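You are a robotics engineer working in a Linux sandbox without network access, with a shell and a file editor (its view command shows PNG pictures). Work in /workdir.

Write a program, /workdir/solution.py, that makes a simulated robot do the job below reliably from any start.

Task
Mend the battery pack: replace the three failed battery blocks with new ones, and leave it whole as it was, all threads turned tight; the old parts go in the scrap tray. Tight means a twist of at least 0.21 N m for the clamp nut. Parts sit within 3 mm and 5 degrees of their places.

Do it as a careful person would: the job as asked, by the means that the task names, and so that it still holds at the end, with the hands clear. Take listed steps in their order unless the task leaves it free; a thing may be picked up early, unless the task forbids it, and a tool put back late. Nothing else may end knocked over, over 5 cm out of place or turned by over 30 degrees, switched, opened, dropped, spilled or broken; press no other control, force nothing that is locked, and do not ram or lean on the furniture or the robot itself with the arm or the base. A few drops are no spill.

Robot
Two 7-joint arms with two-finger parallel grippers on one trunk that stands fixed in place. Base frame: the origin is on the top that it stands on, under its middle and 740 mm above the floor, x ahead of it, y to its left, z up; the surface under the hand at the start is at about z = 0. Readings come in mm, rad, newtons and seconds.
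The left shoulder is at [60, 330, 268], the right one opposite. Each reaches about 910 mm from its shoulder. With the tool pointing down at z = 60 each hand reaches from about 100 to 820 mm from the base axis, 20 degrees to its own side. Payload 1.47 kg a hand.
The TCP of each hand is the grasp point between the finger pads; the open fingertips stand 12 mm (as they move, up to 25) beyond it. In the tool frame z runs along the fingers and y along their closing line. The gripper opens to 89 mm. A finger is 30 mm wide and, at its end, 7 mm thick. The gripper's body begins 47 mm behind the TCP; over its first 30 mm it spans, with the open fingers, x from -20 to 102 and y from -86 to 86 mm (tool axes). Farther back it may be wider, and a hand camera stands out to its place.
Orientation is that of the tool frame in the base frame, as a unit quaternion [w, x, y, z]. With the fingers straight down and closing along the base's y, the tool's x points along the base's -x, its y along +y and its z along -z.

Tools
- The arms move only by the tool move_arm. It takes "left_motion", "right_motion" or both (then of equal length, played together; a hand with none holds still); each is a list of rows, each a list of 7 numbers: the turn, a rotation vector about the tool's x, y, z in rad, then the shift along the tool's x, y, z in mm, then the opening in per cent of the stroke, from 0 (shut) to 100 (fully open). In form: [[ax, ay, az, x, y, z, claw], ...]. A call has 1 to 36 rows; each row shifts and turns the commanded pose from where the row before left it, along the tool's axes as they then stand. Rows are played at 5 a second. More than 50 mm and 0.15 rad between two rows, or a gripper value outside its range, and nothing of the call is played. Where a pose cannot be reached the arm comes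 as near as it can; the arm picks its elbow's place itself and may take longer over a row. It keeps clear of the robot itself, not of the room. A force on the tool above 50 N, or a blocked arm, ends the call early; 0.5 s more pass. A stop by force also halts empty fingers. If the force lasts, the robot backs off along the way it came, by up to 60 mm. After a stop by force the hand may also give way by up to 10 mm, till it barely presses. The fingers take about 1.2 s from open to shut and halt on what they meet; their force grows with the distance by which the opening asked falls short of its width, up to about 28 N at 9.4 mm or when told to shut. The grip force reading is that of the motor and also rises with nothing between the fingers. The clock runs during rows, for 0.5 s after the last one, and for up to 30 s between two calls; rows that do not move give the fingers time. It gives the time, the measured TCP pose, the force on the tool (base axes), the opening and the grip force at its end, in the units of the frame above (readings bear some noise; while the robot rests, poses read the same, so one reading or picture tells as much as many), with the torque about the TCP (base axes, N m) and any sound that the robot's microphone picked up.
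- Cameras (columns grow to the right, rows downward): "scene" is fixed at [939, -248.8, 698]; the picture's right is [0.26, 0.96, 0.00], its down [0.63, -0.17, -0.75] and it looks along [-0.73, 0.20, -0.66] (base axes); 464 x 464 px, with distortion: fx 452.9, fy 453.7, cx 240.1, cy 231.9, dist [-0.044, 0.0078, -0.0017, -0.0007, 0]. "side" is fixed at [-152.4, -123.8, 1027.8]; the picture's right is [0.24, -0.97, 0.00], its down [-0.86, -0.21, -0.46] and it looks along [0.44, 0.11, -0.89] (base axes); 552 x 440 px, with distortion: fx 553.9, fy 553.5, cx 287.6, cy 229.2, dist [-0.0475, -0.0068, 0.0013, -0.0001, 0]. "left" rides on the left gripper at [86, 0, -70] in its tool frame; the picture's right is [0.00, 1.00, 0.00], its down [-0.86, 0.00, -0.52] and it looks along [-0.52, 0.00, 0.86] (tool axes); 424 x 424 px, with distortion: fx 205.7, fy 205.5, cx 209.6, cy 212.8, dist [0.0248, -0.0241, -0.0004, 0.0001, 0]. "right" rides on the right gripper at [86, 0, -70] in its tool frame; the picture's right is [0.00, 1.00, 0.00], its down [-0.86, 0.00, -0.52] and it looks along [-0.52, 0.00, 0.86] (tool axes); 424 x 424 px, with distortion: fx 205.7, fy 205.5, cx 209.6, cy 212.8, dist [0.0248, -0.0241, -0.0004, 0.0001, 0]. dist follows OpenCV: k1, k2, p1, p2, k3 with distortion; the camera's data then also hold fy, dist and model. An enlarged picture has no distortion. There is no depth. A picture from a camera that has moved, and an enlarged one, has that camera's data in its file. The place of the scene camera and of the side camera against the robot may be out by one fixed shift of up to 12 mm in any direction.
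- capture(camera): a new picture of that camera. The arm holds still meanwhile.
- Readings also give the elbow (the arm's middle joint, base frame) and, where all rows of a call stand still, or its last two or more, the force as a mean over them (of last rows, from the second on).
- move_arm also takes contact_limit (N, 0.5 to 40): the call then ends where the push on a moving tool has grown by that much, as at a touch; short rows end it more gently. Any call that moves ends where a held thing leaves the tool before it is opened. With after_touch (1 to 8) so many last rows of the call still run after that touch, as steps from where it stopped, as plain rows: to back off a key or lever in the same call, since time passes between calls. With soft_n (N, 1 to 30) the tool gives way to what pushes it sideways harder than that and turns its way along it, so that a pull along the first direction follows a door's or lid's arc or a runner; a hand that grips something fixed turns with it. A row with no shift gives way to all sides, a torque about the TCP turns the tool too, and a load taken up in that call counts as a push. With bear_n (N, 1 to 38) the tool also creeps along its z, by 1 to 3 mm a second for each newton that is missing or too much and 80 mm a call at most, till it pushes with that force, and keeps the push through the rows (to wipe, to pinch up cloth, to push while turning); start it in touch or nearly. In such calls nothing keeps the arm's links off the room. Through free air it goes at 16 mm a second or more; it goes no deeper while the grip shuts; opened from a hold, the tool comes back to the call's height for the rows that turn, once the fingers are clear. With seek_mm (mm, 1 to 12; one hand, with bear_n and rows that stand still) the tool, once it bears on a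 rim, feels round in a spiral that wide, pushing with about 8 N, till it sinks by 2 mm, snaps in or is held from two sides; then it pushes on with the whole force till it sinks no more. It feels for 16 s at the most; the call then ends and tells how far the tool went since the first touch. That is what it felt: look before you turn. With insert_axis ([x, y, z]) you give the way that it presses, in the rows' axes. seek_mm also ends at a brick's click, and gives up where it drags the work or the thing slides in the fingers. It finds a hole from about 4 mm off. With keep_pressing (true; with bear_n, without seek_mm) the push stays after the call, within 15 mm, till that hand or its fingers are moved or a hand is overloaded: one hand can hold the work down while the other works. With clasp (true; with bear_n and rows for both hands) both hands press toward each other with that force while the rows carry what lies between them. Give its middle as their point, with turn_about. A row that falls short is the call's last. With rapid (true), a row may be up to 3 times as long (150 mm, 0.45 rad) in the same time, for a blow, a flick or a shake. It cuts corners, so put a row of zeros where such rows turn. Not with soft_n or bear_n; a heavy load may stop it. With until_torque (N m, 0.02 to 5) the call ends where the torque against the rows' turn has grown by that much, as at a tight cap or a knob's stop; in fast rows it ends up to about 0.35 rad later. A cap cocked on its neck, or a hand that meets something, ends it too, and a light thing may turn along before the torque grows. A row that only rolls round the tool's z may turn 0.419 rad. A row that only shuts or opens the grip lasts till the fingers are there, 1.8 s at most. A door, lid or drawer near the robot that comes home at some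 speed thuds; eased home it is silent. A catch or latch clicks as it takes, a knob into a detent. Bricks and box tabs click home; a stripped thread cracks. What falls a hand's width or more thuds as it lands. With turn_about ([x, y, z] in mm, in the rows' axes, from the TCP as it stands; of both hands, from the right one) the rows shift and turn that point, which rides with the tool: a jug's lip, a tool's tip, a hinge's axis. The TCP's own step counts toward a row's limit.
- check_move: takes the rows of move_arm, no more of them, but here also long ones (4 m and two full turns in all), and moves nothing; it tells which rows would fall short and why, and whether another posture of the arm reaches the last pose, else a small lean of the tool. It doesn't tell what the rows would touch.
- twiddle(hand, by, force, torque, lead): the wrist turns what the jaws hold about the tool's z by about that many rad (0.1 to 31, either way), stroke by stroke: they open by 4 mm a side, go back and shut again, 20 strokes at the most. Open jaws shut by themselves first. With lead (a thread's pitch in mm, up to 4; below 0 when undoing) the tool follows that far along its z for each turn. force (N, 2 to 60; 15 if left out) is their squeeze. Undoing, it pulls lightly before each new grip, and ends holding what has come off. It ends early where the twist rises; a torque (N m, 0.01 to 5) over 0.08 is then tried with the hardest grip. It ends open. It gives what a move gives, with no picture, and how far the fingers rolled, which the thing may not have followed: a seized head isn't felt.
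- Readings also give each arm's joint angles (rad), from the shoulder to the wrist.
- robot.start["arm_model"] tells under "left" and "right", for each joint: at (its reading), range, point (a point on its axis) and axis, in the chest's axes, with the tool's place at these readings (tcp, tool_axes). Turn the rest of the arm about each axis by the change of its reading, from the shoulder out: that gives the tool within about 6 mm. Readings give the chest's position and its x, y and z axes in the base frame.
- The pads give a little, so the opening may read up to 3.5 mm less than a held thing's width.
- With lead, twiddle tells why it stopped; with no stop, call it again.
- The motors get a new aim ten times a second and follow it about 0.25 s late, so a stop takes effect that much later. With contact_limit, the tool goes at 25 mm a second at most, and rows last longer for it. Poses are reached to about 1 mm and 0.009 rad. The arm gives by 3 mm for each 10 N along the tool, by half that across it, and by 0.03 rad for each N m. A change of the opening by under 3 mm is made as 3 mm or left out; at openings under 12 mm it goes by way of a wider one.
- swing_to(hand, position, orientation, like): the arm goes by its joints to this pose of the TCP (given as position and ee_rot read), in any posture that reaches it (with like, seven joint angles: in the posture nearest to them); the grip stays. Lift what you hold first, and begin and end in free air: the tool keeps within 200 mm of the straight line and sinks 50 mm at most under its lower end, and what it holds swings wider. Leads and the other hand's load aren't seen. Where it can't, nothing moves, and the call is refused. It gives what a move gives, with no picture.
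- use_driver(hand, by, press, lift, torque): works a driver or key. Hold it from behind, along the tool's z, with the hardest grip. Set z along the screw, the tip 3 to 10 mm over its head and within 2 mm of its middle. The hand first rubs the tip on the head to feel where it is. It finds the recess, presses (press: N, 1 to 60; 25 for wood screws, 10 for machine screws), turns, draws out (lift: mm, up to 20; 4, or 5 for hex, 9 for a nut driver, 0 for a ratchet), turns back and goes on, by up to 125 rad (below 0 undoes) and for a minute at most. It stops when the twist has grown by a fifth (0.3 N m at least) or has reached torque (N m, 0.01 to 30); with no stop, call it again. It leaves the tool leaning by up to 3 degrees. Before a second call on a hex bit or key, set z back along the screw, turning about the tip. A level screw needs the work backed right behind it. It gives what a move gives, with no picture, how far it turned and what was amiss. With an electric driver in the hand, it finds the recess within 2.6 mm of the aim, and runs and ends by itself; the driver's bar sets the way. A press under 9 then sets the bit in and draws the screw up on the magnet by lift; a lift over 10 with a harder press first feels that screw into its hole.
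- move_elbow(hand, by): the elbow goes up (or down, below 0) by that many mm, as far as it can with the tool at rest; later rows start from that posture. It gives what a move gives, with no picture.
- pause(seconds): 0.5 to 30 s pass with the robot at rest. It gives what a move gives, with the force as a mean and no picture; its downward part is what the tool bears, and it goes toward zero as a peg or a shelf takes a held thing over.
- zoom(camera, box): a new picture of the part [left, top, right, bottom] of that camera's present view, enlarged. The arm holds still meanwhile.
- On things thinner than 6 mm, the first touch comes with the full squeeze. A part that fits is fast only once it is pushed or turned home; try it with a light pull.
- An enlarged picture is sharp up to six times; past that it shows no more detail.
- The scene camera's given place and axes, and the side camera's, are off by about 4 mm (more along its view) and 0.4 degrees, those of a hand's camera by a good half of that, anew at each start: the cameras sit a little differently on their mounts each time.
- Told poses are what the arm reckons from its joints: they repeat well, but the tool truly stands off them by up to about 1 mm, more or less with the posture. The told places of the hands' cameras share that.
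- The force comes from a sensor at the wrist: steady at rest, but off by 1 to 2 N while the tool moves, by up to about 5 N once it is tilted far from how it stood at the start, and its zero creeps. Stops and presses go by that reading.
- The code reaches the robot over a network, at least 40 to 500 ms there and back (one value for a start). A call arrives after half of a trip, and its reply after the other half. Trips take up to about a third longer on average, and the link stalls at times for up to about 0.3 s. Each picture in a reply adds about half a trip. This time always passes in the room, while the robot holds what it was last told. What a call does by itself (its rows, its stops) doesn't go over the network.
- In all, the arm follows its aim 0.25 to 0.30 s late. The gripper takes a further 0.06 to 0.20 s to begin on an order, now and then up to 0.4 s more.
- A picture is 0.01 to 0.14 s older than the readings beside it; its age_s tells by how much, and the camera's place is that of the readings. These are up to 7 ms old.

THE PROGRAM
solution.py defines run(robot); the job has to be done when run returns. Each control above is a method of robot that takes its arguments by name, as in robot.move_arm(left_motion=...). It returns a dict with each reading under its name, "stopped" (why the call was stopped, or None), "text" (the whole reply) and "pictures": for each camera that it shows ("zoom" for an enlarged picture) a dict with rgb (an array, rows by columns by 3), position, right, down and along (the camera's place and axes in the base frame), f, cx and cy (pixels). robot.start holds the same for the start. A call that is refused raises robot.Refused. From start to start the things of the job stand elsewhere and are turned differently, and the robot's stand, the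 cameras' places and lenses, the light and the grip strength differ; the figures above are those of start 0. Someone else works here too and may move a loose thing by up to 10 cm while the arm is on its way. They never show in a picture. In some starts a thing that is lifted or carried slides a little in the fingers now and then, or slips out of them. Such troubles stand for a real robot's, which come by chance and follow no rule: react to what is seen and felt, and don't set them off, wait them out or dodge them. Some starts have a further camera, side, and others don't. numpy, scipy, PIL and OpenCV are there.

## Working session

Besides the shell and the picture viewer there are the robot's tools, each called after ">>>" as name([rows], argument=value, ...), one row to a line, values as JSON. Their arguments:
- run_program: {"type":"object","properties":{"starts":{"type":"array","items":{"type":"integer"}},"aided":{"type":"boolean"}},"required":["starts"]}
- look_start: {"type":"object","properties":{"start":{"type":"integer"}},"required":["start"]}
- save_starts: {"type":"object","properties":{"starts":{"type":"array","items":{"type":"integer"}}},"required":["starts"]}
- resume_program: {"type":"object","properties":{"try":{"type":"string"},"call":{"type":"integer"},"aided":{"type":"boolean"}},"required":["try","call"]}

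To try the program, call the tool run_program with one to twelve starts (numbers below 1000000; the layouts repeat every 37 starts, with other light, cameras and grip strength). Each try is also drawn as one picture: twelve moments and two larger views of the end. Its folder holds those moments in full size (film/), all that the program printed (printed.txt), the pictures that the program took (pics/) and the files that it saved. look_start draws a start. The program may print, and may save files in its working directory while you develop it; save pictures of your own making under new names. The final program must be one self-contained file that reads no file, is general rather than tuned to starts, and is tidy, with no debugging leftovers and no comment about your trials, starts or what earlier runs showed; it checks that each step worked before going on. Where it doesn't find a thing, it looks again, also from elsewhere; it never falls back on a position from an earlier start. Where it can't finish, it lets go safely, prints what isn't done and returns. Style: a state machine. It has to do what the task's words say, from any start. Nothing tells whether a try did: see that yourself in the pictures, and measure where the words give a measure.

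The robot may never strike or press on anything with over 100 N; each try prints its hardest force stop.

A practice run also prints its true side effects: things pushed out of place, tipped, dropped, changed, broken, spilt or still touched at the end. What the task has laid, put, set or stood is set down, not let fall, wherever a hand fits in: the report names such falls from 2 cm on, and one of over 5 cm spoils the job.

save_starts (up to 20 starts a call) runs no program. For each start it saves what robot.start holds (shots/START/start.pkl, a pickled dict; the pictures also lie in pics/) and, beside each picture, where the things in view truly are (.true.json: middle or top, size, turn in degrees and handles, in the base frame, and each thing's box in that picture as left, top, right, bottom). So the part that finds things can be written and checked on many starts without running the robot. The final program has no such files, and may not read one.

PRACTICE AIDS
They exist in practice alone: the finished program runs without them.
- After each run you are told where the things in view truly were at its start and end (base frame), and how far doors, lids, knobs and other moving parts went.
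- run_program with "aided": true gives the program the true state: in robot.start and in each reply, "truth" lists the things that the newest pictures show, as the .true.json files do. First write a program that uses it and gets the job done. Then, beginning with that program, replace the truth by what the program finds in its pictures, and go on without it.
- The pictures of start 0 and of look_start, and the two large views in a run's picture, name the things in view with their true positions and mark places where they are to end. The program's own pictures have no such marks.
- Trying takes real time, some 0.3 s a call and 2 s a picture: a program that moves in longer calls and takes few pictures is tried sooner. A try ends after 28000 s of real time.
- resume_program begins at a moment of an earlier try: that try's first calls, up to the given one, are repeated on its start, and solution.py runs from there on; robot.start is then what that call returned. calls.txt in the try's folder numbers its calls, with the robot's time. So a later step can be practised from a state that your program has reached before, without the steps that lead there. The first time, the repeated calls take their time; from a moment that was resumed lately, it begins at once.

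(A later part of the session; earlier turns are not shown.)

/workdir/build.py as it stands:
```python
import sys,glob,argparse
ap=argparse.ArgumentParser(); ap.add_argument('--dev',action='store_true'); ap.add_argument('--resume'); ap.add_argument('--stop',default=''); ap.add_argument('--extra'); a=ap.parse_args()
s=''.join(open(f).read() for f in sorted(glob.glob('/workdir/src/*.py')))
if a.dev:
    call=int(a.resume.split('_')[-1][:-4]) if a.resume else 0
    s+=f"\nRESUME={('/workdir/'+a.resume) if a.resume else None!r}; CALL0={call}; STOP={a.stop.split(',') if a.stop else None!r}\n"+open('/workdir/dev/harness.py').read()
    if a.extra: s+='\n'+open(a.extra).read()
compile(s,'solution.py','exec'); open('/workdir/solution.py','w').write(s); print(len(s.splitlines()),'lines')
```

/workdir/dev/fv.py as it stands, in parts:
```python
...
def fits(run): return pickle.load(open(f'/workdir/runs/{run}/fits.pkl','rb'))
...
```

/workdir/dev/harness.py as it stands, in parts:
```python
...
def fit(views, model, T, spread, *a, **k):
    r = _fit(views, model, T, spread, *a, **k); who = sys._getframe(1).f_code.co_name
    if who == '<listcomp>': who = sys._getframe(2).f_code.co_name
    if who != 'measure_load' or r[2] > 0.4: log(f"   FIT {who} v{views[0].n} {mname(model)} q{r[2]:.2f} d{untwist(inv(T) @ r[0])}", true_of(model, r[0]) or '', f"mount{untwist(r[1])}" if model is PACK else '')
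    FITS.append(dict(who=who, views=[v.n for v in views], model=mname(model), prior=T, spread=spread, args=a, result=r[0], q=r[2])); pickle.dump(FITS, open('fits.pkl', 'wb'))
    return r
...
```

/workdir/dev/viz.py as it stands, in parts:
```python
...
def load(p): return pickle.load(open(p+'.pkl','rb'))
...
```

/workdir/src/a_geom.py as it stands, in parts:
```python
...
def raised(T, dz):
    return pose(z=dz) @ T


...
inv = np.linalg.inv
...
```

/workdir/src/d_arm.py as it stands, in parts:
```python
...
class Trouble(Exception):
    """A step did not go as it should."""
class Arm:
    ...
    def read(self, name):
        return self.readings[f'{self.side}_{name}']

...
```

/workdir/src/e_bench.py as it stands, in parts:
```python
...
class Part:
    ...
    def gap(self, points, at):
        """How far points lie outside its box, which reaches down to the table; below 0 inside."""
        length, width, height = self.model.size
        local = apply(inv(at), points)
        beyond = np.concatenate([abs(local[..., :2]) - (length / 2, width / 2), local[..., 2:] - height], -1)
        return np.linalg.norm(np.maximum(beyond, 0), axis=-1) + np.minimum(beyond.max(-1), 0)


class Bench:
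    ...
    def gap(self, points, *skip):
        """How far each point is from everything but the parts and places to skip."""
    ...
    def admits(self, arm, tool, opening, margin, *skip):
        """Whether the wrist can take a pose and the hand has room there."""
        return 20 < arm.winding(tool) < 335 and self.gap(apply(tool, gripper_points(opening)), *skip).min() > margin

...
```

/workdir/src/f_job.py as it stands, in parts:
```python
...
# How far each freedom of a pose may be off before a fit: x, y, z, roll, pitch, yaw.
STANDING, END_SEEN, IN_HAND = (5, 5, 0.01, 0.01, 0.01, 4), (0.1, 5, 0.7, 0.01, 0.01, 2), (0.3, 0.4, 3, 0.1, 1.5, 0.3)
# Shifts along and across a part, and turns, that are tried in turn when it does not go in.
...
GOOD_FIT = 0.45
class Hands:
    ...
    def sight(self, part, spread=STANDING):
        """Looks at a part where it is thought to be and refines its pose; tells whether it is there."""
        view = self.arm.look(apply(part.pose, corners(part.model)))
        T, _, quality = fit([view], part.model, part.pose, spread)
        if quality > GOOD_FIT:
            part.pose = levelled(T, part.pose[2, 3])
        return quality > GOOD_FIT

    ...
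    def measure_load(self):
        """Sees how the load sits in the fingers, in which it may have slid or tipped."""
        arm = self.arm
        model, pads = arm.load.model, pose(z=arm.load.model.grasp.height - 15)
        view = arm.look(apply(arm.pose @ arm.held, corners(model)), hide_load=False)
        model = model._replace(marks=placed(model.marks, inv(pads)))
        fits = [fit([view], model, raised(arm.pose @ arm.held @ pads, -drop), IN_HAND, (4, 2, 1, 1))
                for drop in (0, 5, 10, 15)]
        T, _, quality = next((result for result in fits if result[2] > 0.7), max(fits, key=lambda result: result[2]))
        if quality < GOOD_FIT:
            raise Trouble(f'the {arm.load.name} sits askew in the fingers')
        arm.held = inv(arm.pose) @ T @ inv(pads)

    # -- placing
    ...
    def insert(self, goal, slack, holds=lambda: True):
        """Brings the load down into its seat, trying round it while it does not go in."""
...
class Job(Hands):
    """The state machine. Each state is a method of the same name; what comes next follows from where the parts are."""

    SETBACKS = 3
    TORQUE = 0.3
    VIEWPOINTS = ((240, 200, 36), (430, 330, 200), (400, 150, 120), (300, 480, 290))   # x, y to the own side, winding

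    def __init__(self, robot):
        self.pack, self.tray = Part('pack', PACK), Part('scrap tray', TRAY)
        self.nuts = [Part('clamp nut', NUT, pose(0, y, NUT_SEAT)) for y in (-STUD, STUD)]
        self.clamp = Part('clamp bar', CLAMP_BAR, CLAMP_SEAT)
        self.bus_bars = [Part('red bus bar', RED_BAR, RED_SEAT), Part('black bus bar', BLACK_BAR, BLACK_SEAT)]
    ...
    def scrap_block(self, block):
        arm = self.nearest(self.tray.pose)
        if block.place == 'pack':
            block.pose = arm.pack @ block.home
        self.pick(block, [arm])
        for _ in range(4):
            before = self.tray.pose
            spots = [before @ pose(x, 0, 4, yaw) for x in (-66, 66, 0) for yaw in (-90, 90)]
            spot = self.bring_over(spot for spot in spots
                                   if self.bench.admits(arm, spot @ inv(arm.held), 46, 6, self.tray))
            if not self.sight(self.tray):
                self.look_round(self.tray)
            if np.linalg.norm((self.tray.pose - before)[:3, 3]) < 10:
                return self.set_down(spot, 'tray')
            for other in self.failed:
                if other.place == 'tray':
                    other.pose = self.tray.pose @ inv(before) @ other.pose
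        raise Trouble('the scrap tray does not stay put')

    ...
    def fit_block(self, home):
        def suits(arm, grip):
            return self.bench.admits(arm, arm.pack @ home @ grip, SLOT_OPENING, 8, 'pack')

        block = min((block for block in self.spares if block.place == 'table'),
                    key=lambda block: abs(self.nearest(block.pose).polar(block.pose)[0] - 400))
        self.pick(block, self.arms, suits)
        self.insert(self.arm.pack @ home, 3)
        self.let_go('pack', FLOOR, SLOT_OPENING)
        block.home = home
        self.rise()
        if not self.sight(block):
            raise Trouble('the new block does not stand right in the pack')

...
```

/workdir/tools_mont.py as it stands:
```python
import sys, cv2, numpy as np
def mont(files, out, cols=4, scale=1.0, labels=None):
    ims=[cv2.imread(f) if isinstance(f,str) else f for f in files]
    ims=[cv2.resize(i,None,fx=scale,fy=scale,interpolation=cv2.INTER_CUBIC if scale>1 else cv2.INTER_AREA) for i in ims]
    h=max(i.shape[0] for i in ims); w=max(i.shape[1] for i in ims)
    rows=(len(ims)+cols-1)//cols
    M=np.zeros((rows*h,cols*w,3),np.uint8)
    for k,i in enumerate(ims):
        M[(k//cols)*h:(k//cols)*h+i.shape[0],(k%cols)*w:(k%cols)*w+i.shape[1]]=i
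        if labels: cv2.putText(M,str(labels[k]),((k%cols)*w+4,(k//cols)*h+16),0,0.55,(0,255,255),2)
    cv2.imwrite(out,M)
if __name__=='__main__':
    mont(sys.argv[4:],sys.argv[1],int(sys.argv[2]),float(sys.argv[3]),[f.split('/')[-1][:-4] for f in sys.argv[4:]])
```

View /workdir/runs/015_start0/film.png

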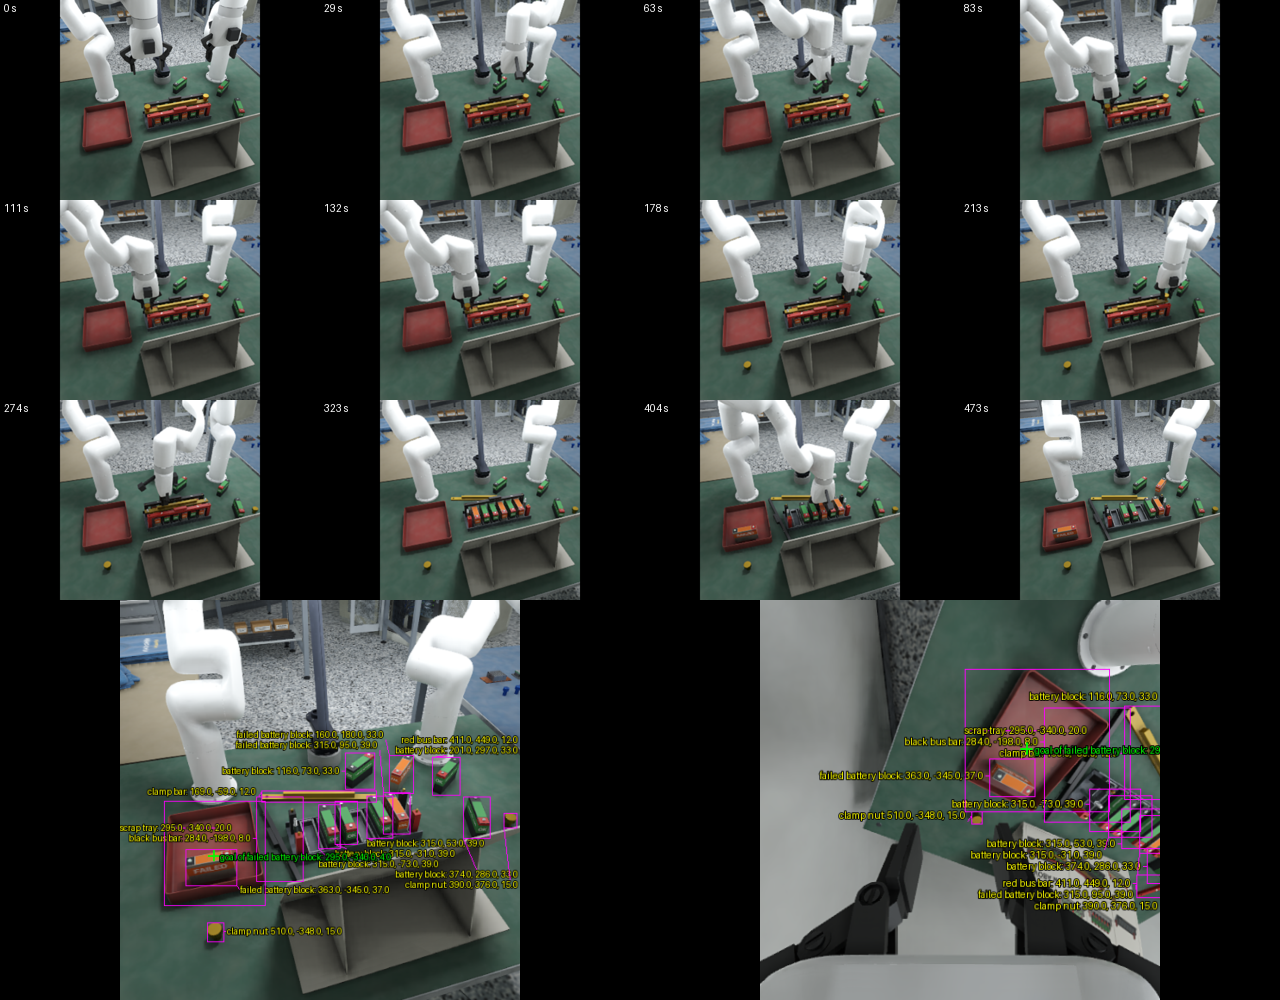

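```bash
cd /workdir && awk '/=== lift_bar red/,/=== read_blocks/' runs/015_start0/log.txt | grep -v FIT | cut -c1-260; echo; awk '/=== scrap_block failed block call 180/,/=== recover/' runs/015_start0/log.txt | grep -v FIT | cut -c1-240
```

```text
=== lift_bar red bus bar call 144 t 295
145 check every row is in reach
146 297.9 l travel/fly n6  p[352.8, -68.4, 132.7] y89.8 j-45 F[ 0.1  0.  -0.5] T0.02 w25.2
148 299.6 l descend/fly n2  p[353.1, -9.8, 133.7] y90.0 j-44 F[-0.3  0.1 -0.3] T0.03 w25.2
149 301.8 l descend/feel n5 [4] p[353.5, -10.0, 100.6] y90.0 j-47 F[-0.2  0.  -0.6] T0.02 w25.2
150 303.4 l grip/set_fingers n1  p[353.7, -10.0, 100.7] y90.0 j-47 F[ 0.4 -0.1 -0.7] T0.02 w16.0
   HELD [ 0.13  0.31 27.82 -0.16  0.22  0.03] change [-0.14  0.31  0.87  0.    0.22 -0.04]
152 305.5 l g/lift_bar n4  p[353.1, -9.8, 116.6] y89.8 j-45 F[ 0.2  0.2 -1.4] T0.03 w14.0 heard: pop
153 306.5 l lift_bar/rise n1  p[353.1, -9.7, 128.5] y89.8 j-44 F[ 0.   0.4 -1.7] T0.01 w14.0
154 check every row is in reach
155 310.9 l travel/fly n15  p[410.0, 450.2, 108.6] y150.0 j-26 F[-0.1  0.  -1.4] T0.02 w14.0
   HELD [-0.15  0.72 38.39 -0.16  0.46  0.08] change [  0.31   0.38 -10.56   0.     0.24  -0.04]
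157 312.4 l descend/fly n1  p[411.4, 450.1, 108.3] y149.9 j-26 F[ 0.   0.  -1.5] T0.02 w14.0
158 316.4 l descend/feel n10 [4] p[411.1, 451.1, 39.3] y150.1 j-27 F[-0.9  0.3  0.7] T-0.07 w14.0 stopped in row 10 (left hand): touch
159 317.7 l let_go/set_fingers n1  p[410.2, 450.0, 39.4] y150.1 j-27 F[-0.3 -0.1 -0.1] T0.03 w26.4
160 319.7 l set_down/rise n6  p[411.1, 450.3, 105.1] y150.0 j-29 F[-0.2 -0.1 -0.3] T0.02 w26.4
=== lift_bar black bus bar call 161 t 320
162 323.0 l travel/fly n10  p[330.2, 498.8, 380.4] y163.2 j-19 F[-0.5  0.1 -0.4] T0.02 w26.4
163 check every row is in reach
164 328.4 r travel/fly n21  p[275.7, 48.9, 122.7] y-90.2 j-29 F[ 0.1 -0.2  0.8] T0.01 w26.4
166 330.1 r descend/fly n2  p[276.3, -11.6, 122.1] y-90.0 j-36 F[-0.1 -0.1  0.7] T0.0 w26.4
167 331.9 r descend/feel n3 [4] p[276.4, -10.8, 99.6] y-90.0 j-35 F[ 0.1 -0.1  0.7] T0.02 w26.4
168 333.5 r grip/set_fingers n1  p[276.9, -10.9, 99.3] y-90.2 j-35 F[ 1.1 -0.2  0.7] T0.0 w16.0
   HELD [ 0.36 -0.09 27.11 -0.    0.2  -0.13] change [ 0.15 -0.09  0.19  0.    0.04  0.13]
170 335.6 r g/lift_bar n4  p[276.8, -11.1, 115.4] y-90.0 j-36 F[-0.2 -0.2 -0.7] T0.01 w16.0 heard: pop
171 336.7 r lift_bar/rise n1  p[276.7, -11.3, 128.0] y-90.0 j-36 F[ 0.  -0.1 -0.3] T0.01 w16.0
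172 check every row is in reach
173 340.4 r travel/fly n35  p[294.9, -218.4, 128.2] y170.9 j31 F[-0.3  0.1  0.7] T0.0 w0.0 stopped in row 13 (right hand): the held thing left the tool; the commanded pose is now the measured one
!!! TROUBLE lift_bar the black bus bar slipped out of the fingers
=== recover black bus bar call 173 t 340
174 341.7 r recover/set_fingers n1  p[294.8, -218.5, 128.1] y171.1 j31 F[-0.1 -0.1  0.4] T0.01 w4.0
=== survey  call 174 t 342
175 346.9 l travel/fly n22  p[240.0, 199.7, 380.4] y0.0 j-110 F[-0.1 -0.2 -0.7] T0.02 w88.8
177 354.4 r travel/fly n31  p[239.5, -200.5, 380.7] y-0.2 j-117 F[-0.1 -0.2  0.6] T0.0 w88.8
   DETECT v32 BLACK_BAR [(0.73, 275, -195, 10), (0.67, 260, -5, 89), (0.61, 332, -612, 0), (0.56, 265, 592, 180), (0.52, 505, -108, 91), (0.45, 452, 52, 91)]
=== read_blocks  call 178 t 354

=== scrap_block failed block call 180 t 361
181 364.9 l travel/fly n13  p[330.3, 500.0, 380.6] y92.1 j-76 F[ 0.2  0.1 -0.9] T0.02 w88.8
182 check every row is in reach
183 367.3 r travel/fly n6  p[315.5, -116.1, 112.2] y0.3 j-125 F[-0.2 -0.4  0.6] T0.02 w28.9
185 368.9 r descend/fly n1  p[315.7, -115.7, 112.4] y0.3 j-125 F[-0.1  0.   0.8] T0.01 w28.9
186 371.5 r descend/feel n6 [4] p[315.9, -116.3, 68.3] y-0.2 j-128 F[-0.1  0.2  1.2] T0.01 w28.9
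187 373.1 r grip/set_fingers n1  p[316.3, -115.4, 68.1] y-0.2 j-129 F[-0.1 -0.2  0.8] T0.03 w24.8
188 375.6 r pick/rise n8  p[315.5, -115.3, 162.3] y-0.2 j-122 F[ 0.1  0.  -2.9] T0.0 w24.8
189 check every row is in reach
190 383.7 r travel/fly n35  p[362.0, -343.7, 142.9] y89.9 j92 F[-0.2  0.  -2.8] T0.0 w24.8
   HELD [ 0.35 -0.68 62.44  0.1  -0.34 -0.15] change [ 0.29 -0.68 -0.34  0.01 -0.34  0.15]
193 385.8 r descend/fly n1  p[361.9, -343.4, 142.9] y89.5 j92 F[-0.1 -0.1 -2.4] T0.0 w24.8
194 390.1 r descend/feel n11 [4] p[362.2, -344.1, 66.8] y89.4 j92 F[-0.2  0.2 -1.7] T0.01 w24.8 stopped in row 11 (right hand): touch
195 391.7 r let_go/set_fingers n1  p[361.7, -343.8, 66.6] y89.4 j92 F[-0.2 -0.   0.3] T0.01 w45.6
196 393.4 r set_down/rise n4  p[361.5, -344.0, 103.1] y89.4 j92 F[ 0.  -0.1  0.6] T0.0 w45.6
=== scrap_block failed block call 197 t 393
198 check every row is in reach
199 398.0 r travel/fly n13  p[315.6, 10.3, 121.8] y179.9 j54 F[ 0.1 -0.2  0.8] T0.01 w28.3
201 399.5 r descend/fly n1  p[315.8, 9.9, 121.9] y179.8 j54 F[ 0.1 -0.5  0.8] T0.01 w28.3
202 402.6 r descend/feel n7 [4] p[315.9, 9.5, 66.9] y179.8 j56 F[-0.2  0.3  1. ] T0.02 w28.3
203 404.0 r grip/set_fingers n1  p[315.8, 9.7, 67.1] y179.9 j55 F[0.2 1.  1. ] T0.0 w24.8
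204 406.4 r pick/rise n8  p[315.5, 9.1, 160.7] y179.9 j52 F[-0.1 -0.1 -2.5] T0.01 w24.8
205 check every row is in reach
206 410.4 r travel/fly n13  p[361.3, -341.0, 144.9] y-89.8 j-75 F[-0.3 -0.2 -2.6] T0.02 w24.8
   HELD [  -2.37    0.43   61.95    3.15   -0.17 -179.85] change [-1.88 -0.43 -0.84  0.01  2.24 -0.12]
209 412.4 r descend/fly n1  p[361.3, -341.0, 144.8] y-90.0 j-77 F[-0.6 -0.2 -2.5] T0.01 w24.8
210 413.9 r descend/feel n11 [4] p[360.7, -340.5, 135.3] y-90.0 j-77 F[-0.3 -0.1 -1.1] T0.0 w24.8 stopped in row 3 (right hand): touch
211 415.3 r descend/feel n10 [9] p[361.2, -341.0, 134.5] y-90.2 j-77 F[-0.2 -0.2 -2.8] T0.01 w24.8 stopped in row 2 (right hand): touch
!!! TROUBLE scrap_block the failed block met something on its way down
=== recover failed block call 211 t 415
```

```bash
cd /workdir && grep -E '===|TROUBLE|DETECT|heard|HELD' runs/015_start3/log.txt | cut -c1-200 | head -40; awk '/=== scrap_block/,/=== recover/' runs/015_start3/log.txt | tail -18 | cut -c1-260; cat runs/015_start0/printed.txt | tail -5; ls runs/015_start0
```

```text
=== survey  call 0 t 0
   DETECT v3 PACK [(0.96, 358, -12, 0), (0.36, 438, -284, -180), (0.3, 550, -36, -6), (0.28, 202, -264, -6), (0.2, 330, -284, -128), (0.13, 462, 128, 163)]
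   DETECT v3 TRAY [(0.86, 344, -340, 180), (0.16, 428, 36, 127), (0.07, 628, -56, 105), (0.03, 328, -100, 178), (0.02, 564, 468, 12), (0.02, 348, 340, 48)]
   DETECT v3 NEW_BLOCK [(0.93, 448, 388, -73), (0.92, 482, 30, -60), (0.92, 180, 338, -42), (0.78, 428, 375, -42), (0.72, 468, 15, -29), (0.59, 418, 352, -4)]
=== calibrate left call 4 t 6
   DETECT v5 PACK [(0.97, 358, -12, 0)]
=== calibrate right call 15 t 30
   DETECT v10 PACK [(0.97, 359, -10, 0)]
=== make_room  call 26 t 52
=== undo_nut clamp nut call 26 t 52
   HELD [-0.54  0.22 38.77 -0.   -1.47  0.  ] change [ 0.54  0.22 -0.77  0.   -1.47 -0.  ]
=== undo_nut clamp nut call 80 t 150
   HELD [-0.52  0.02 37.48 -0.   -1.26 -0.  ] change [ 0.52  0.02  0.52  0.   -1.26  0.  ]
=== lift_bar clamp bar call 129 t 248
   HELD [ 0.57  0.   41.2  -0.16  0.81 -0.01] change [-0.29 -0.01 -5.8  -0.    0.81  0.01]
   HELD [ 0.57  0.   40.84 -0.16  0.83 -0.01] change [-0.    0.    0.36 -0.    0.01 -0.  ]
=== lift_bar red bus bar call 146 t 270
   HELD [ 0.69 -0.12 27.64  0.08  0.15  0.09] change [ 0.07 -0.12  0.56 -0.    0.23 -0.09]
154 277.8 l g/lift_bar n4  p[402.3, -8.9, 116.4] y90.0 j-49 F[ 0.   0.2 -1.1] T-0.01 w16.1 heard: pop
   HELD [ 0.6   0.17 28.32  0.08 -0.17  0.05] change [ 0.09  0.29 -0.68  0.   -0.32  0.03]
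=== lift_bar black bus bar call 163 t 290
   HELD [-0.07  0.32 26.2   0.24 -0.63  0.04] change [ 0.    0.31  2.2   0.   -0.55 -0.04]
172 305.8 r g/lift_bar n4  p[326.1, -9.6, 116.5] y-89.8 j-40 F[ 0.1 -0.1 -0.7] T0.0 w16.1 heard: pop
   HELD [-0.45 -0.02 28.13  0.24 -1.28 -0.12] change [ 0.36 -0.33 -1.93 -0.   -0.65  0.16]
=== read_blocks  call 181 t 318
=== scrap_block failed block call 183 t 323
   HELD [ 0.14 -0.15 61.67 -0.    0.27 -0.22] change [-0.22 -0.15  0.03  0.    0.38  0.22]
=== scrap_block failed block call 199 t 347
!!! TROUBLE scrap_block the failed block slipped out of the fingers
=== recover failed block call 206 t 358
=== survey  call 207 t 359
   DETECT v39 FAILED_BLOCK [(0.86, 368, 95, -4), (0.84, 368, 10, 6), (0.82, 418, -342, 69), (0.67, 405, -318, -35), (0.58, 452, 390, -73), (0.57, 362, 118, 19)]
   DETECT v39 FAILED_BLOCK [(0.83, 365, 95, -4), (0.81, 365, 12, 0), (0.7, 410, -340, 94), (0.56, 368, 115, 25), (0.52, 370, 32, 25), (0.52, 368, -132, -29)]
   DETECT v39 FAILED_BLOCK [(0.84, 365, 12, 0), (0.83, 365, 95, 0), (0.7, 410, -340, 94), (0.55, 368, 115, 19), (0.52, 370, -132, -29), (0.52, 488, 30, -54)]
   DETECT v39 FAILED_BLOCK [(0.84, 365, 12, 0), (0.83, 365, 95, 0), (0.7, 410, -340, 94), (0.55, 368, 115, 19), (0.53, 365, -148, -4), (0.52, 488, 30, -60)]
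!!! TROUBLE survey not everything is to be seen
=== recover  call 223 t 414
=== survey  call 223 t 414
   DETECT v47 FAILED_BLOCK [(0.86, 368, 95, -4), (0.84, 368, 10, 6), (0.83, 418, -342, 69), (0.69, 405, -318, -35), (0.59, 362, 118, 19), (0.59, 398, -338, -4)]
   DETECT v47 FAILED_BLOCK [(0.8, 365, 95, -4), (0.79, 365, 10, 6), (0.69, 410, -340, 87), (0.56, 368, 115, 25), (0.54, 372, -95, 31), (0.53, 455, 392, -73)]
   FIT sight v35 TRAY q0.47 d[-0.85  0.08 -0.    0.    0.    0.33] err[-0.15 -0.08 -0.  ] dyaw0.2 tilt0 
   FIT measure_load v36 FAILED_BLOCK q0.79 d[ 0.09 -0.16  0.03  0.    0.38  0.22] err[ 0.41 -0.53 -0.37] dyaw0.1 tilt0 
   HELD [ 0.14 -0.15 61.67 -0.    0.27 -0.22] change [-0.22 -0.15  0.03  0.    0.38  0.22]
195 340.7 r descend/fly n1  p[409.1, -339.4, 141.4] y89.4 j90 F[-0.3  0.2 -3. ] T0.01 w24.8
196 344.8 r descend/feel n11 [4] p[409.1, -339.8, 65.7] y89.4 j89 F[-0.4  0.2 -1.7] T-0.01 w24.8 stopped in row 11 (right hand): touch
197 346.0 r let_go/set_fingers n1  p[409.2, -339.8, 65.7] y89.4 j89 F[-0.3 -0.   0.3] T0.0 w45.5
198 347.4 r set_down/rise n4  p[408.7, -340.2, 103.8] y89.4 j90 F[-0.2  0.2  0.3] T0.0 w45.5
   FIT sight v37 FAILED_BLOCK q0.86 d[-0.07 -0.46 -0.   -0.    0.    0.01] err[ 0.8   0.24 -0.  ] dyaw0.6 tilt0 
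=== scrap_block failed block call 199 t 347
200 check every row is in reach
201 351.0 r travel/fly n13  p[365.1, 12.2, 123.4] y-179.9 j50 F[-0.2  0.1  1. ] T-0.01 w28.3
   FIT sight v38 FAILED_BLOCK q0.87 d[ 0.1   0.06 -0.    0.   -0.   -0.03] err[ 0.54  0.18 -0.  ] dyaw0.0 tilt0 
203 352.0 r descend/fly n1  p[364.9, 11.7, 123.5] y180.0 j50 F[-0.4  0.3  1.1] T0.01 w28.3
204 354.8 r descend/feel n7 [4] p[365.4, 11.3, 67.3] y180.0 j53 F[0.1 0.2 0.3] T0.02 w28.3
205 356.0 r grip/set_fingers n1  p[365.4, 11.3, 67.4] y180.0 j53 F[0.3 0.  0.8] T0.03 w24.8
206 357.6 r pick/rise n8  p[365.4, 11.4, 123.9] y180.0 j50 F[-0.3  0.1  0.9] T0.0 w0.0 stopped in row 5 (right hand): the held thing left the tool; the commanded pose is now the measured one
!!! TROUBLE scrap_block the failed block slipped out of the fingers
=== recover failed block call 206 t 358
LIFT_BAR: the black bus bar slipped out of the fingers
SCRAP_BLOCK: the failed block met something on its way down
SCRAP_BLOCK: the failed block met something on its way down
Not done: scrap block, scrap block, fit block, fit block, fit block, fit bar, press bar, fit bar, press bar, fit bar, start nut, start nut, tighten nut, tighten nut
clock 473 calls 245
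calls.txt
film
film.png
fits.pkl
log.txt
pics
printed.txt
solution.py
state_0.pkl
state_118.pkl
state_127.pkl
state_144.pkl
state_15.pkl
state_161.pkl
state_173.pkl
state_174.pkl
state_178.pkl
state_180.pkl
state_197.pkl
state_211.pkl
state_220.pkl
state_26.pkl
state_4.pkl
state_74.pkl
v
```

```bash
cd /workdir && awk '/=== undo_nut/,/=== scrap_block/' runs/015_start3/log.txt | grep -E 'FIT|===' | cut -c1-170; cat dev/viz.py; python dev/fv.py 4 1 015_start0:16,19,20,41,42,28,32,33 015_start3:21,22,35,38
```

```text
=== undo_nut clamp nut call 26 t 52
   FIT sight v15 NUT q0.67 d[-0.33  0.28 -0.   -0.   -0.    0.07] err[ 0.32  0.4  -0.5 ] dyaw0.0 tilt0 
   FIT measure_load v16 NUT q0.63 d[-0.05  0.22 -0.77  0.   -1.47 -0.  ] err[ 0.81 -0.56 -0.77] dyaw0.0 tilt0 
   FIT measure_load v16 NUT q0.61 d[-0.    0.21  4.14  0.   -1.43 -0.  ] err[ 0.8  -0.61 -0.85] dyaw0.0 tilt0 
   FIT sight v17 NUT q0.90 d[-1.88  0.27  0.   -0.   -0.   -0.51] err[-0.38  1.02  0.  ] dyaw0.0 tilt0 
=== undo_nut clamp nut call 80 t 150
   FIT sight v18 NUT q0.64 d[-0.13 -0.72 -0.    0.   -0.   -0.19] err[-0.51 -0.31 -0.5 ] dyaw0.0 tilt0 
   FIT measure_load v19 NUT q0.57 d[-0.03  0.02  0.59  0.   -1.22  0.  ] err[-1.57 -0.07 -0.31] dyaw0.0 tilt0 
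   FIT measure_load v19 NUT q0.60 d[ 0.01  0.03  5.52  0.   -1.26  0.  ] err[-1.54 -0.03 -0.38] dyaw0.0 tilt0 
   FIT sight v20 NUT q0.92 d[-0.9  -0.4   0.    0.   -0.   -0.14] err[-1.48 -0.1   0.  ] dyaw0.0 tilt0 
=== lift_bar clamp bar call 129 t 248
   FIT sight v21 CLAMP_BAR q0.49 d[-0.2   0.18  0.    0.    0.   -0.01] err[-0.55  0.21  0.  ] dyaw-0.0 tilt0 
   FIT measure_load v22 CLAMP_BAR q0.49 d[-0.    0.06 -0.89  0.    0.78 -0.06] err[-0.96  0.1  -0.89] dyaw-0.2 tilt0 
   FIT measure_load v22 CLAMP_BAR q0.49 d[-0.   -0.01 -0.8  -0.    0.81  0.01] err[-0.89  0.1  -5.8 ] dyaw-0.1 tilt0 
   FIT measure_load v23 CLAMP_BAR q0.71 d[ 0.    0.    0.36 -0.    0.01 -0.  ] err[-0.23  0.03 -5.94] dyaw0.1 tilt1 
   FIT sight v24 CLAMP_BAR q0.84 d[ 1.33  0.68  0.   -0.   -0.   -0.29] err[-0.67  0.78  0.  ] dyaw-0.1 tilt0 
=== lift_bar red bus bar call 146 t 270
   FIT sight v25 RED_BAR q0.72 d[ 0.29 -0.   -0.    0.    0.   -0.06] err[-0.37  0.71 -0.  ] dyaw-0.1 tilt0 
   FIT measure_load v26 RED_BAR q0.70 d[ 0.12 -0.12  0.56 -0.    0.23 -0.09] err[-0.52  0.82  0.56] dyaw-0.0 tilt0 
   FIT measure_load v26 RED_BAR q0.74 d[ 0.1  -0.12  5.1  -0.   -0.06 -0.09] err[-0.52  0.81  0.1 ] dyaw-0.0 tilt0 
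   FIT measure_load v26 RED_BAR q0.43 d[ 0.03 -0.05  5.04  0.    1.03 -0.02] err[-0.59  0.7  -4.96] dyaw0.1 tilt0 
   FIT measure_load v27 RED_BAR q0.67 d[ 0.03  0.28 -0.27  0.   -0.06  0.04] err[-0.13  0.68  0.09] dyaw-0.2 tilt0 
   FIT measure_load v27 RED_BAR q0.74 d[-0.    0.29  4.32  0.   -0.32  0.03] err[-0.13  0.66 -0.32] dyaw-0.2 tilt0 
   FIT measure_load v27 RED_BAR q0.44 d[-0.04  0.11  5.26 -0.    1.13 -0.09] err[ 0.05  0.58 -4.39] dyaw-0.3 tilt0 
   FIT sight v28 RED_BAR q0.81 d[ 0.28 -0.36 -0.    0.    0.    0.09] err[-0.03  0.52 -0.  ] dyaw-0.1 tilt0 
=== lift_bar black bus bar call 163 t 290
   FIT sight v29 BLACK_BAR q0.53 d[ 0.1  -0.07 -0.   -0.   -0.    0.13] err[ 0.53  0.17 -0.  ] dyaw0.2 tilt0 
   FIT measure_load v30 BLACK_BAR q0.47 d[-0.13  0.31  2.2   0.   -0.55 -0.04] err[0.33 0.28 2.2 ] dyaw-0.0 tilt0 
   FIT measure_load v30 BLACK_BAR q0.46 d[ 0.01  0.39  1.44  0.    0.15 -0.07] err[ 0.42  0.17 -3.56] dyaw-0.1 tilt0 
   FIT measure_load v31 BLACK_BAR q0.49 d[ 0.21 -0.33 -1.93 -0.   -0.65  0.16] err[0.17 0.14 0.47] dyaw0.4 tilt1 
   FIT measure_load v31 BLACK_BAR q0.44 d[ 0.02 -0.17 -1.45 -0.    0.51  0.22] err[ 0.44  0.11 -4.05] dyaw0.5 tilt1 
   FIT sight v32 BLACK_BAR q0.80 d[-0.66 -0.59 -0.    0.    0.   -0.16] err[ 0.52  0.25 -0.  ] dyaw-0.1 tilt0 
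=== read_blocks  call 181 t 318
=== scrap_block failed block call 183 t 323
import sys,pickle,glob
sys.path.insert(0,'/workdir')
import numpy as np, cv2
np.set_printoptions(precision=2,suppress=True,linewidth=200)
from tools_mont import mont
G={}
for f in sorted(glob.glob('/workdir/src/[a-c]_*.py')): exec(compile(open(f).read(),f,'exec'),globals())
def load(p): return pickle.load(open(p+'.pkl','rb'))
def toolof(pic,h):
    q=pic['last'][h+'_ee_rot']; T=np.eye(4); T[:3,:3]=Rotation.from_quat([*q[1:],q[0]]).as_matrix(); T[:3,3]=pic['last'][h+'_position']; return T
def mkview(pic,h,mount=np.eye(4)):
    T=toolof(pic,h); return View(pic,mount,[apply(T,s) for s in gripper_solids(pic['last'][h+'_width'])])
def draw(view,items,s=2,camera=None,edges=None):
    im=cv2.resize(view.rgb[:,:,::-1].astype(np.uint8),None,fx=s,fy=s,interpolation=cv2.INTER_CUBIC)
    m=cv2.resize(view.open,None,fx=s,fy=s,interpolation=cv2.INTER_NEAREST)<0.5
    im[m]=(im[m]*0.7+np.array([70,0,40])).astype(np.uint8)
    for model,T in items:
        for ch,p in model.marks:
            uv=(view.project(apply(T,p),camera)[0].clip(-3000,3000)+0.5)*s-0.5
            cv2.polylines(im,[cv2.convexHull((uv*16).astype(np.int32))],True,(255,255,0),1,cv2.LINE_AA,4)
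    if edges is not None:
        for e in edges: cv2.circle(im,tuple((((e[3:5]+0.5)*s-0.5)*16).astype(int)),16,(255,0,255),-1,cv2.LINE_AA,4)
    return im
```

View /workdir/tmp/m.png

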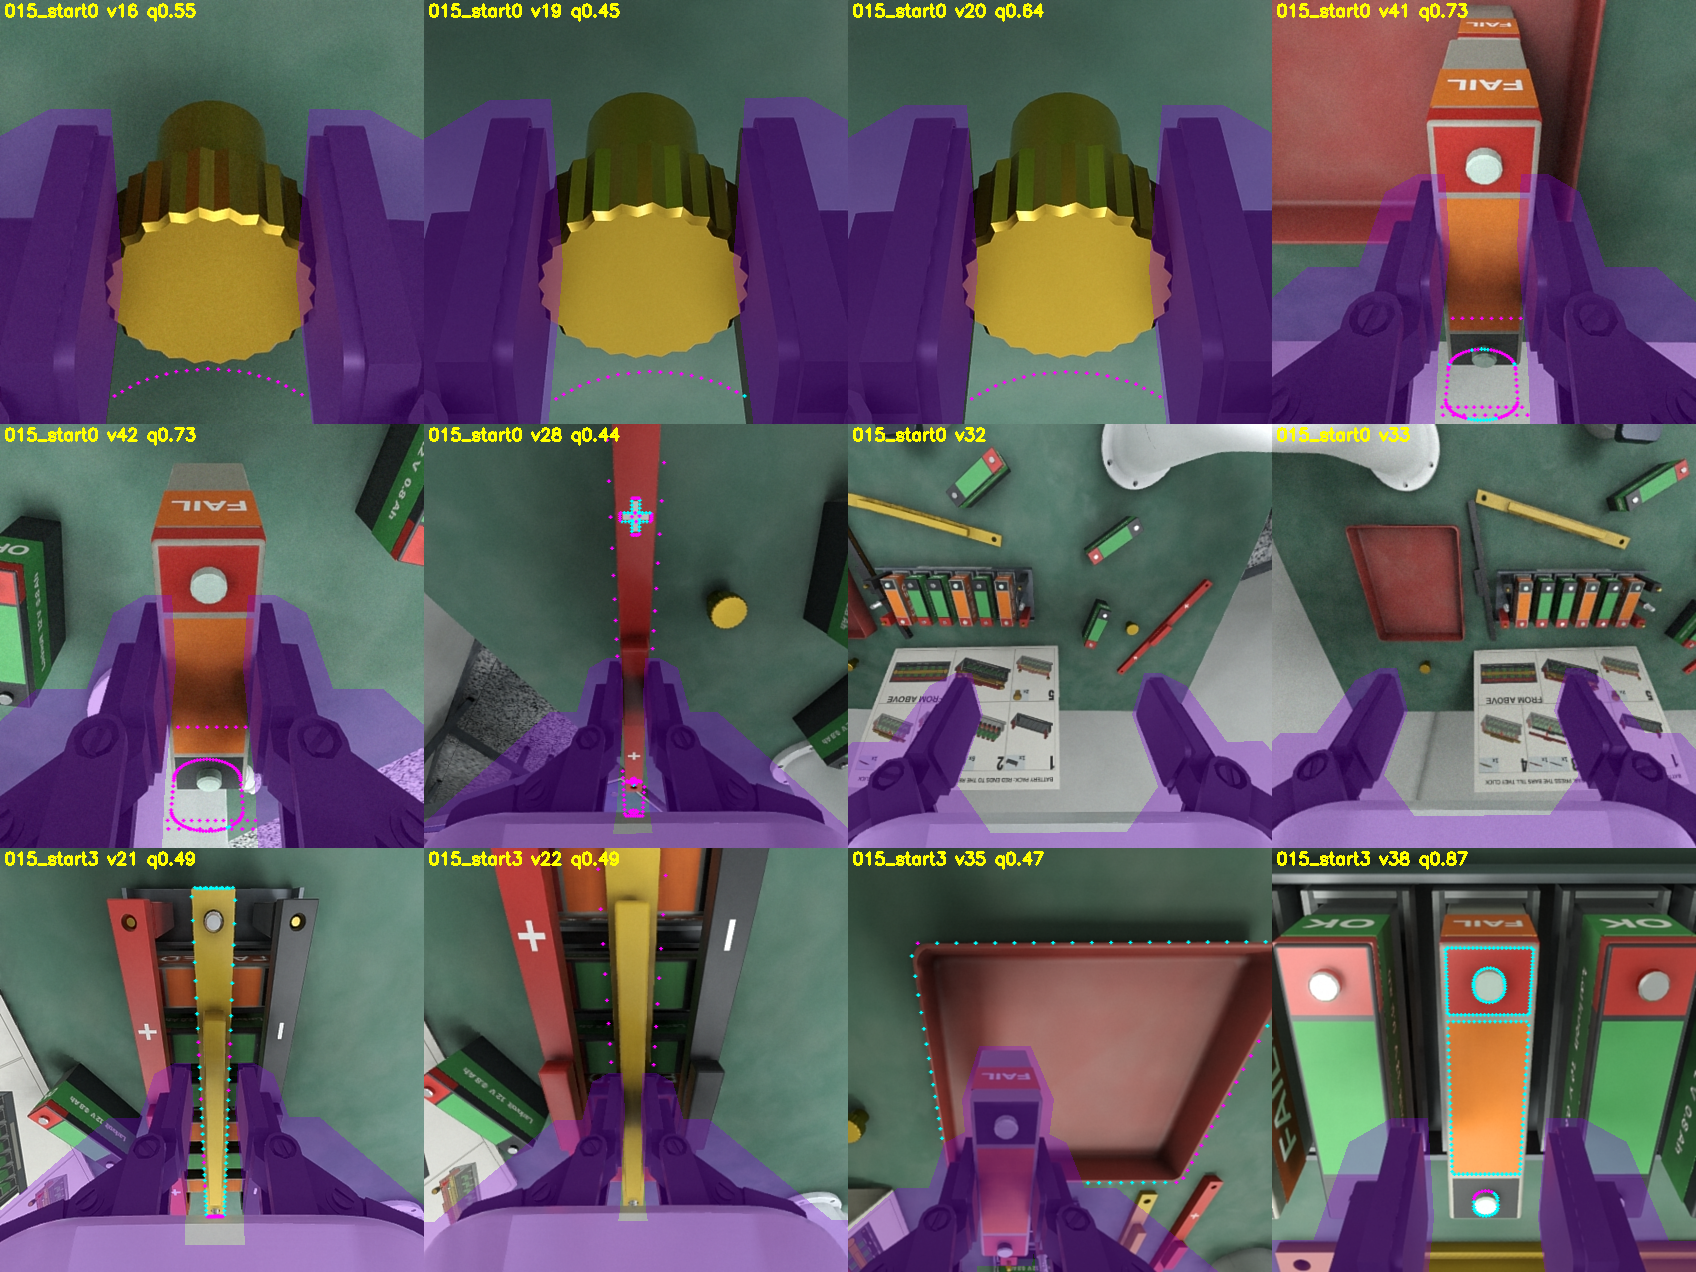

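```bash
cd /workdir && python - <<'E'
import re
p='src/f_job.py'; s=open(p).read()
s=s.replace('''        fits = [fit([view], model, raised(arm.pose @ arm.held @ pads, -drop), IN_HAND, (4, 2, 1, 1))
                for drop in (0, 5, 10, 15)]
        T, _, quality = next((result for result in fits if result[2] > 0.7), max(fits, key=lambda result: result[2]))
        if quality < GOOD_FIT:
            raise Trouble(f'the {arm.load.name} sits askew in the fingers')
        arm.held = inv(arm.pose) @ T @ inv(pads)
''','''        fits = [fit([view], model, raised(arm.pose @ arm.held @ pads, -drop), IN_HAND, (4, 2, 1, 1))
                for drop in (0, 4, 8, 12)]
        T, _, quality = fits[np.argmax([result[2] - 0.02 * k for k, result in enumerate(fits)])]
        if quality > GOOD_FIT:
            arm.held = inv(arm.pose) @ T @ inv(pads)
''')
s=s.replace('(0.3, 0.4, 3, 0.1, 1.5, 0.3)','(0.1, 0.4, 3, 0.1, 0.2, 0.3)')
s=s.replace('''                                   if self.bench.admits(arm, spot @ inv(arm.held), 46, 6, self.tray))''','''                                   if self.bench.admits(arm, spot @ inv(arm.held), 46, 6, self.tray)
                                   and self.bench.gap(spot[:3, 3], self.tray) > 20)''')
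s=s.replace("self.insert(self.arm.pack @ home, 3)","self.insert(self.arm.pack @ home, 12)")
s=s.replace("SETBACKS = 3","SETBACKS = 6")
open(p,'w').write(s)
E
cat > dev/x1.py <<'E'
_survey = Job.survey
def survey(s, _):
    for p in s.failed:
        if p.place == 'unknown':
            s.arm.opening = 40; p.pose = s.arm.pack @ p.home
            if s.sight(p): p.place = 'pack'; return
    _survey(s, _)
Job.survey = survey
E
python build.py --dev --resume runs/015_start3/state_183.pkl --extra dev/x1.py; sed -n 180,186p runs/015_start3/calls.txt | cut -c1-200
```

```text
1324 lines
180 317.7 s move_arm
181 317.8 s capture
182 323.3 s move_arm
183 323.3 s capture
184 323.4 s check_move
185 325.2 s move_arm
186 325.3 s zoom
```

>>> resume_program(try="015_start3", call=183, aided=true)

```text
start 3: the program ran to its end; ended at 784 s after 230 calls; force stops 0; side effects: none; picture: runs/016_start3/film.png
truly, at the start (base frame, mm): battery block middle [489.0, 30.0, 33.0], turned -147.0 degrees; battery block middle [365.0, 53.0, 39.0], turned -90.0 degrees; battery block middle [456.0, 393.0, 33.0], turned -165.0 degrees; battery block middle [365.0, -31.0, 39.0], turned -90.0 degrees; battery block middle [365.0, -73.0, 39.0], turned -90.0 degrees; battery block middle [183.0, 342.0, 33.0], turned -129.0 degrees; clamp bar middle [365.0, -10.0, 80.0], turned -90.0 degrees; red bus bar middle [403.0, -10.0, 84.0], turned -90.0 degrees; black bus bar middle [327.0, -10.0, 84.0], turned -90.0 degrees; clamp nut middle [365.0, 130.0, 91.0], turned -90.0 degrees; clamp nut middle [365.0, -150.0, 91.0], turned -90.0 degrees; failed battery block middle [365.0, 95.0, 39.0], turned -90.0 degrees; failed battery block middle [365.0, 11.0, 39.0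], turned -90.0 degrees; failed battery block middle [365.0, -115.0, 39.0], turned -90.0 degrees; scrap tray top [345.0, -340.0, 4.0], turned -90.0 degrees; scrap tray middle [345.0, -340.0, 20.0], turned -90.0 degrees
truly, at the end (base frame, mm): battery block middle [366.0, 11.0, 39.0], turned -90.0 degrees; battery block middle [365.0, 53.0, 39.0], turned -90.0 degrees; battery block middle [366.0, -115.0, 39.0], turned -90.0 degrees; battery block middle [365.0, -31.0, 39.0], turned -90.0 degrees; battery block middle [365.0, -73.0, 39.0], turned -90.0 degrees; battery block middle [335.0, 409.0, 13.0], turned -144.0 degrees; clamp bar middle [220.0, -30.0, 12.0], turned -90.0 degrees; red bus bar middle [150.0, -61.0, 12.0], turned -90.0 degrees; black bus bar middle [219.0, 201.0, 12.0], turned -150.0 degrees; clamp nut middle [491.0, 270.0, 15.0], turned 122.0 degrees; clamp nut middle [559.0, -298.0, 15.0], turned 56.0 degrees; failed battery block middle [347.0, -343.0, 37.0], turned -1.0 degrees; failed battery block middle [279.0, -340.0, 37.0], turned 0.0 degrees; failed battery block middle [409.0, -340.0, 37.0], turned 0.0 degrees; scrap tray top [345.0, -340.0, 4.0], turned -90.0 degrees; scrap tray middle [345.0, -340.0, 20.0], turned -90.0 degrees
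SCRAP_BLOCK: the failed block slipped out of the fingers
SCRAP_BLOCK: the scrap tray is not where it was
SCRAP_BLOCK: the scrap tray is not where it was
FIT_BLOCK: the new block slipped out of the fingers
SURVEY: not everything is to be seen
SURVEY: not everything is to be seen
SURVEY: not everything is to be seen
Not done: survey, fit block, fit bar, press bar, fit bar, press bar, fit bar, start nut, start nut, tighten nut, tighten nut
clock 784 calls 413
```

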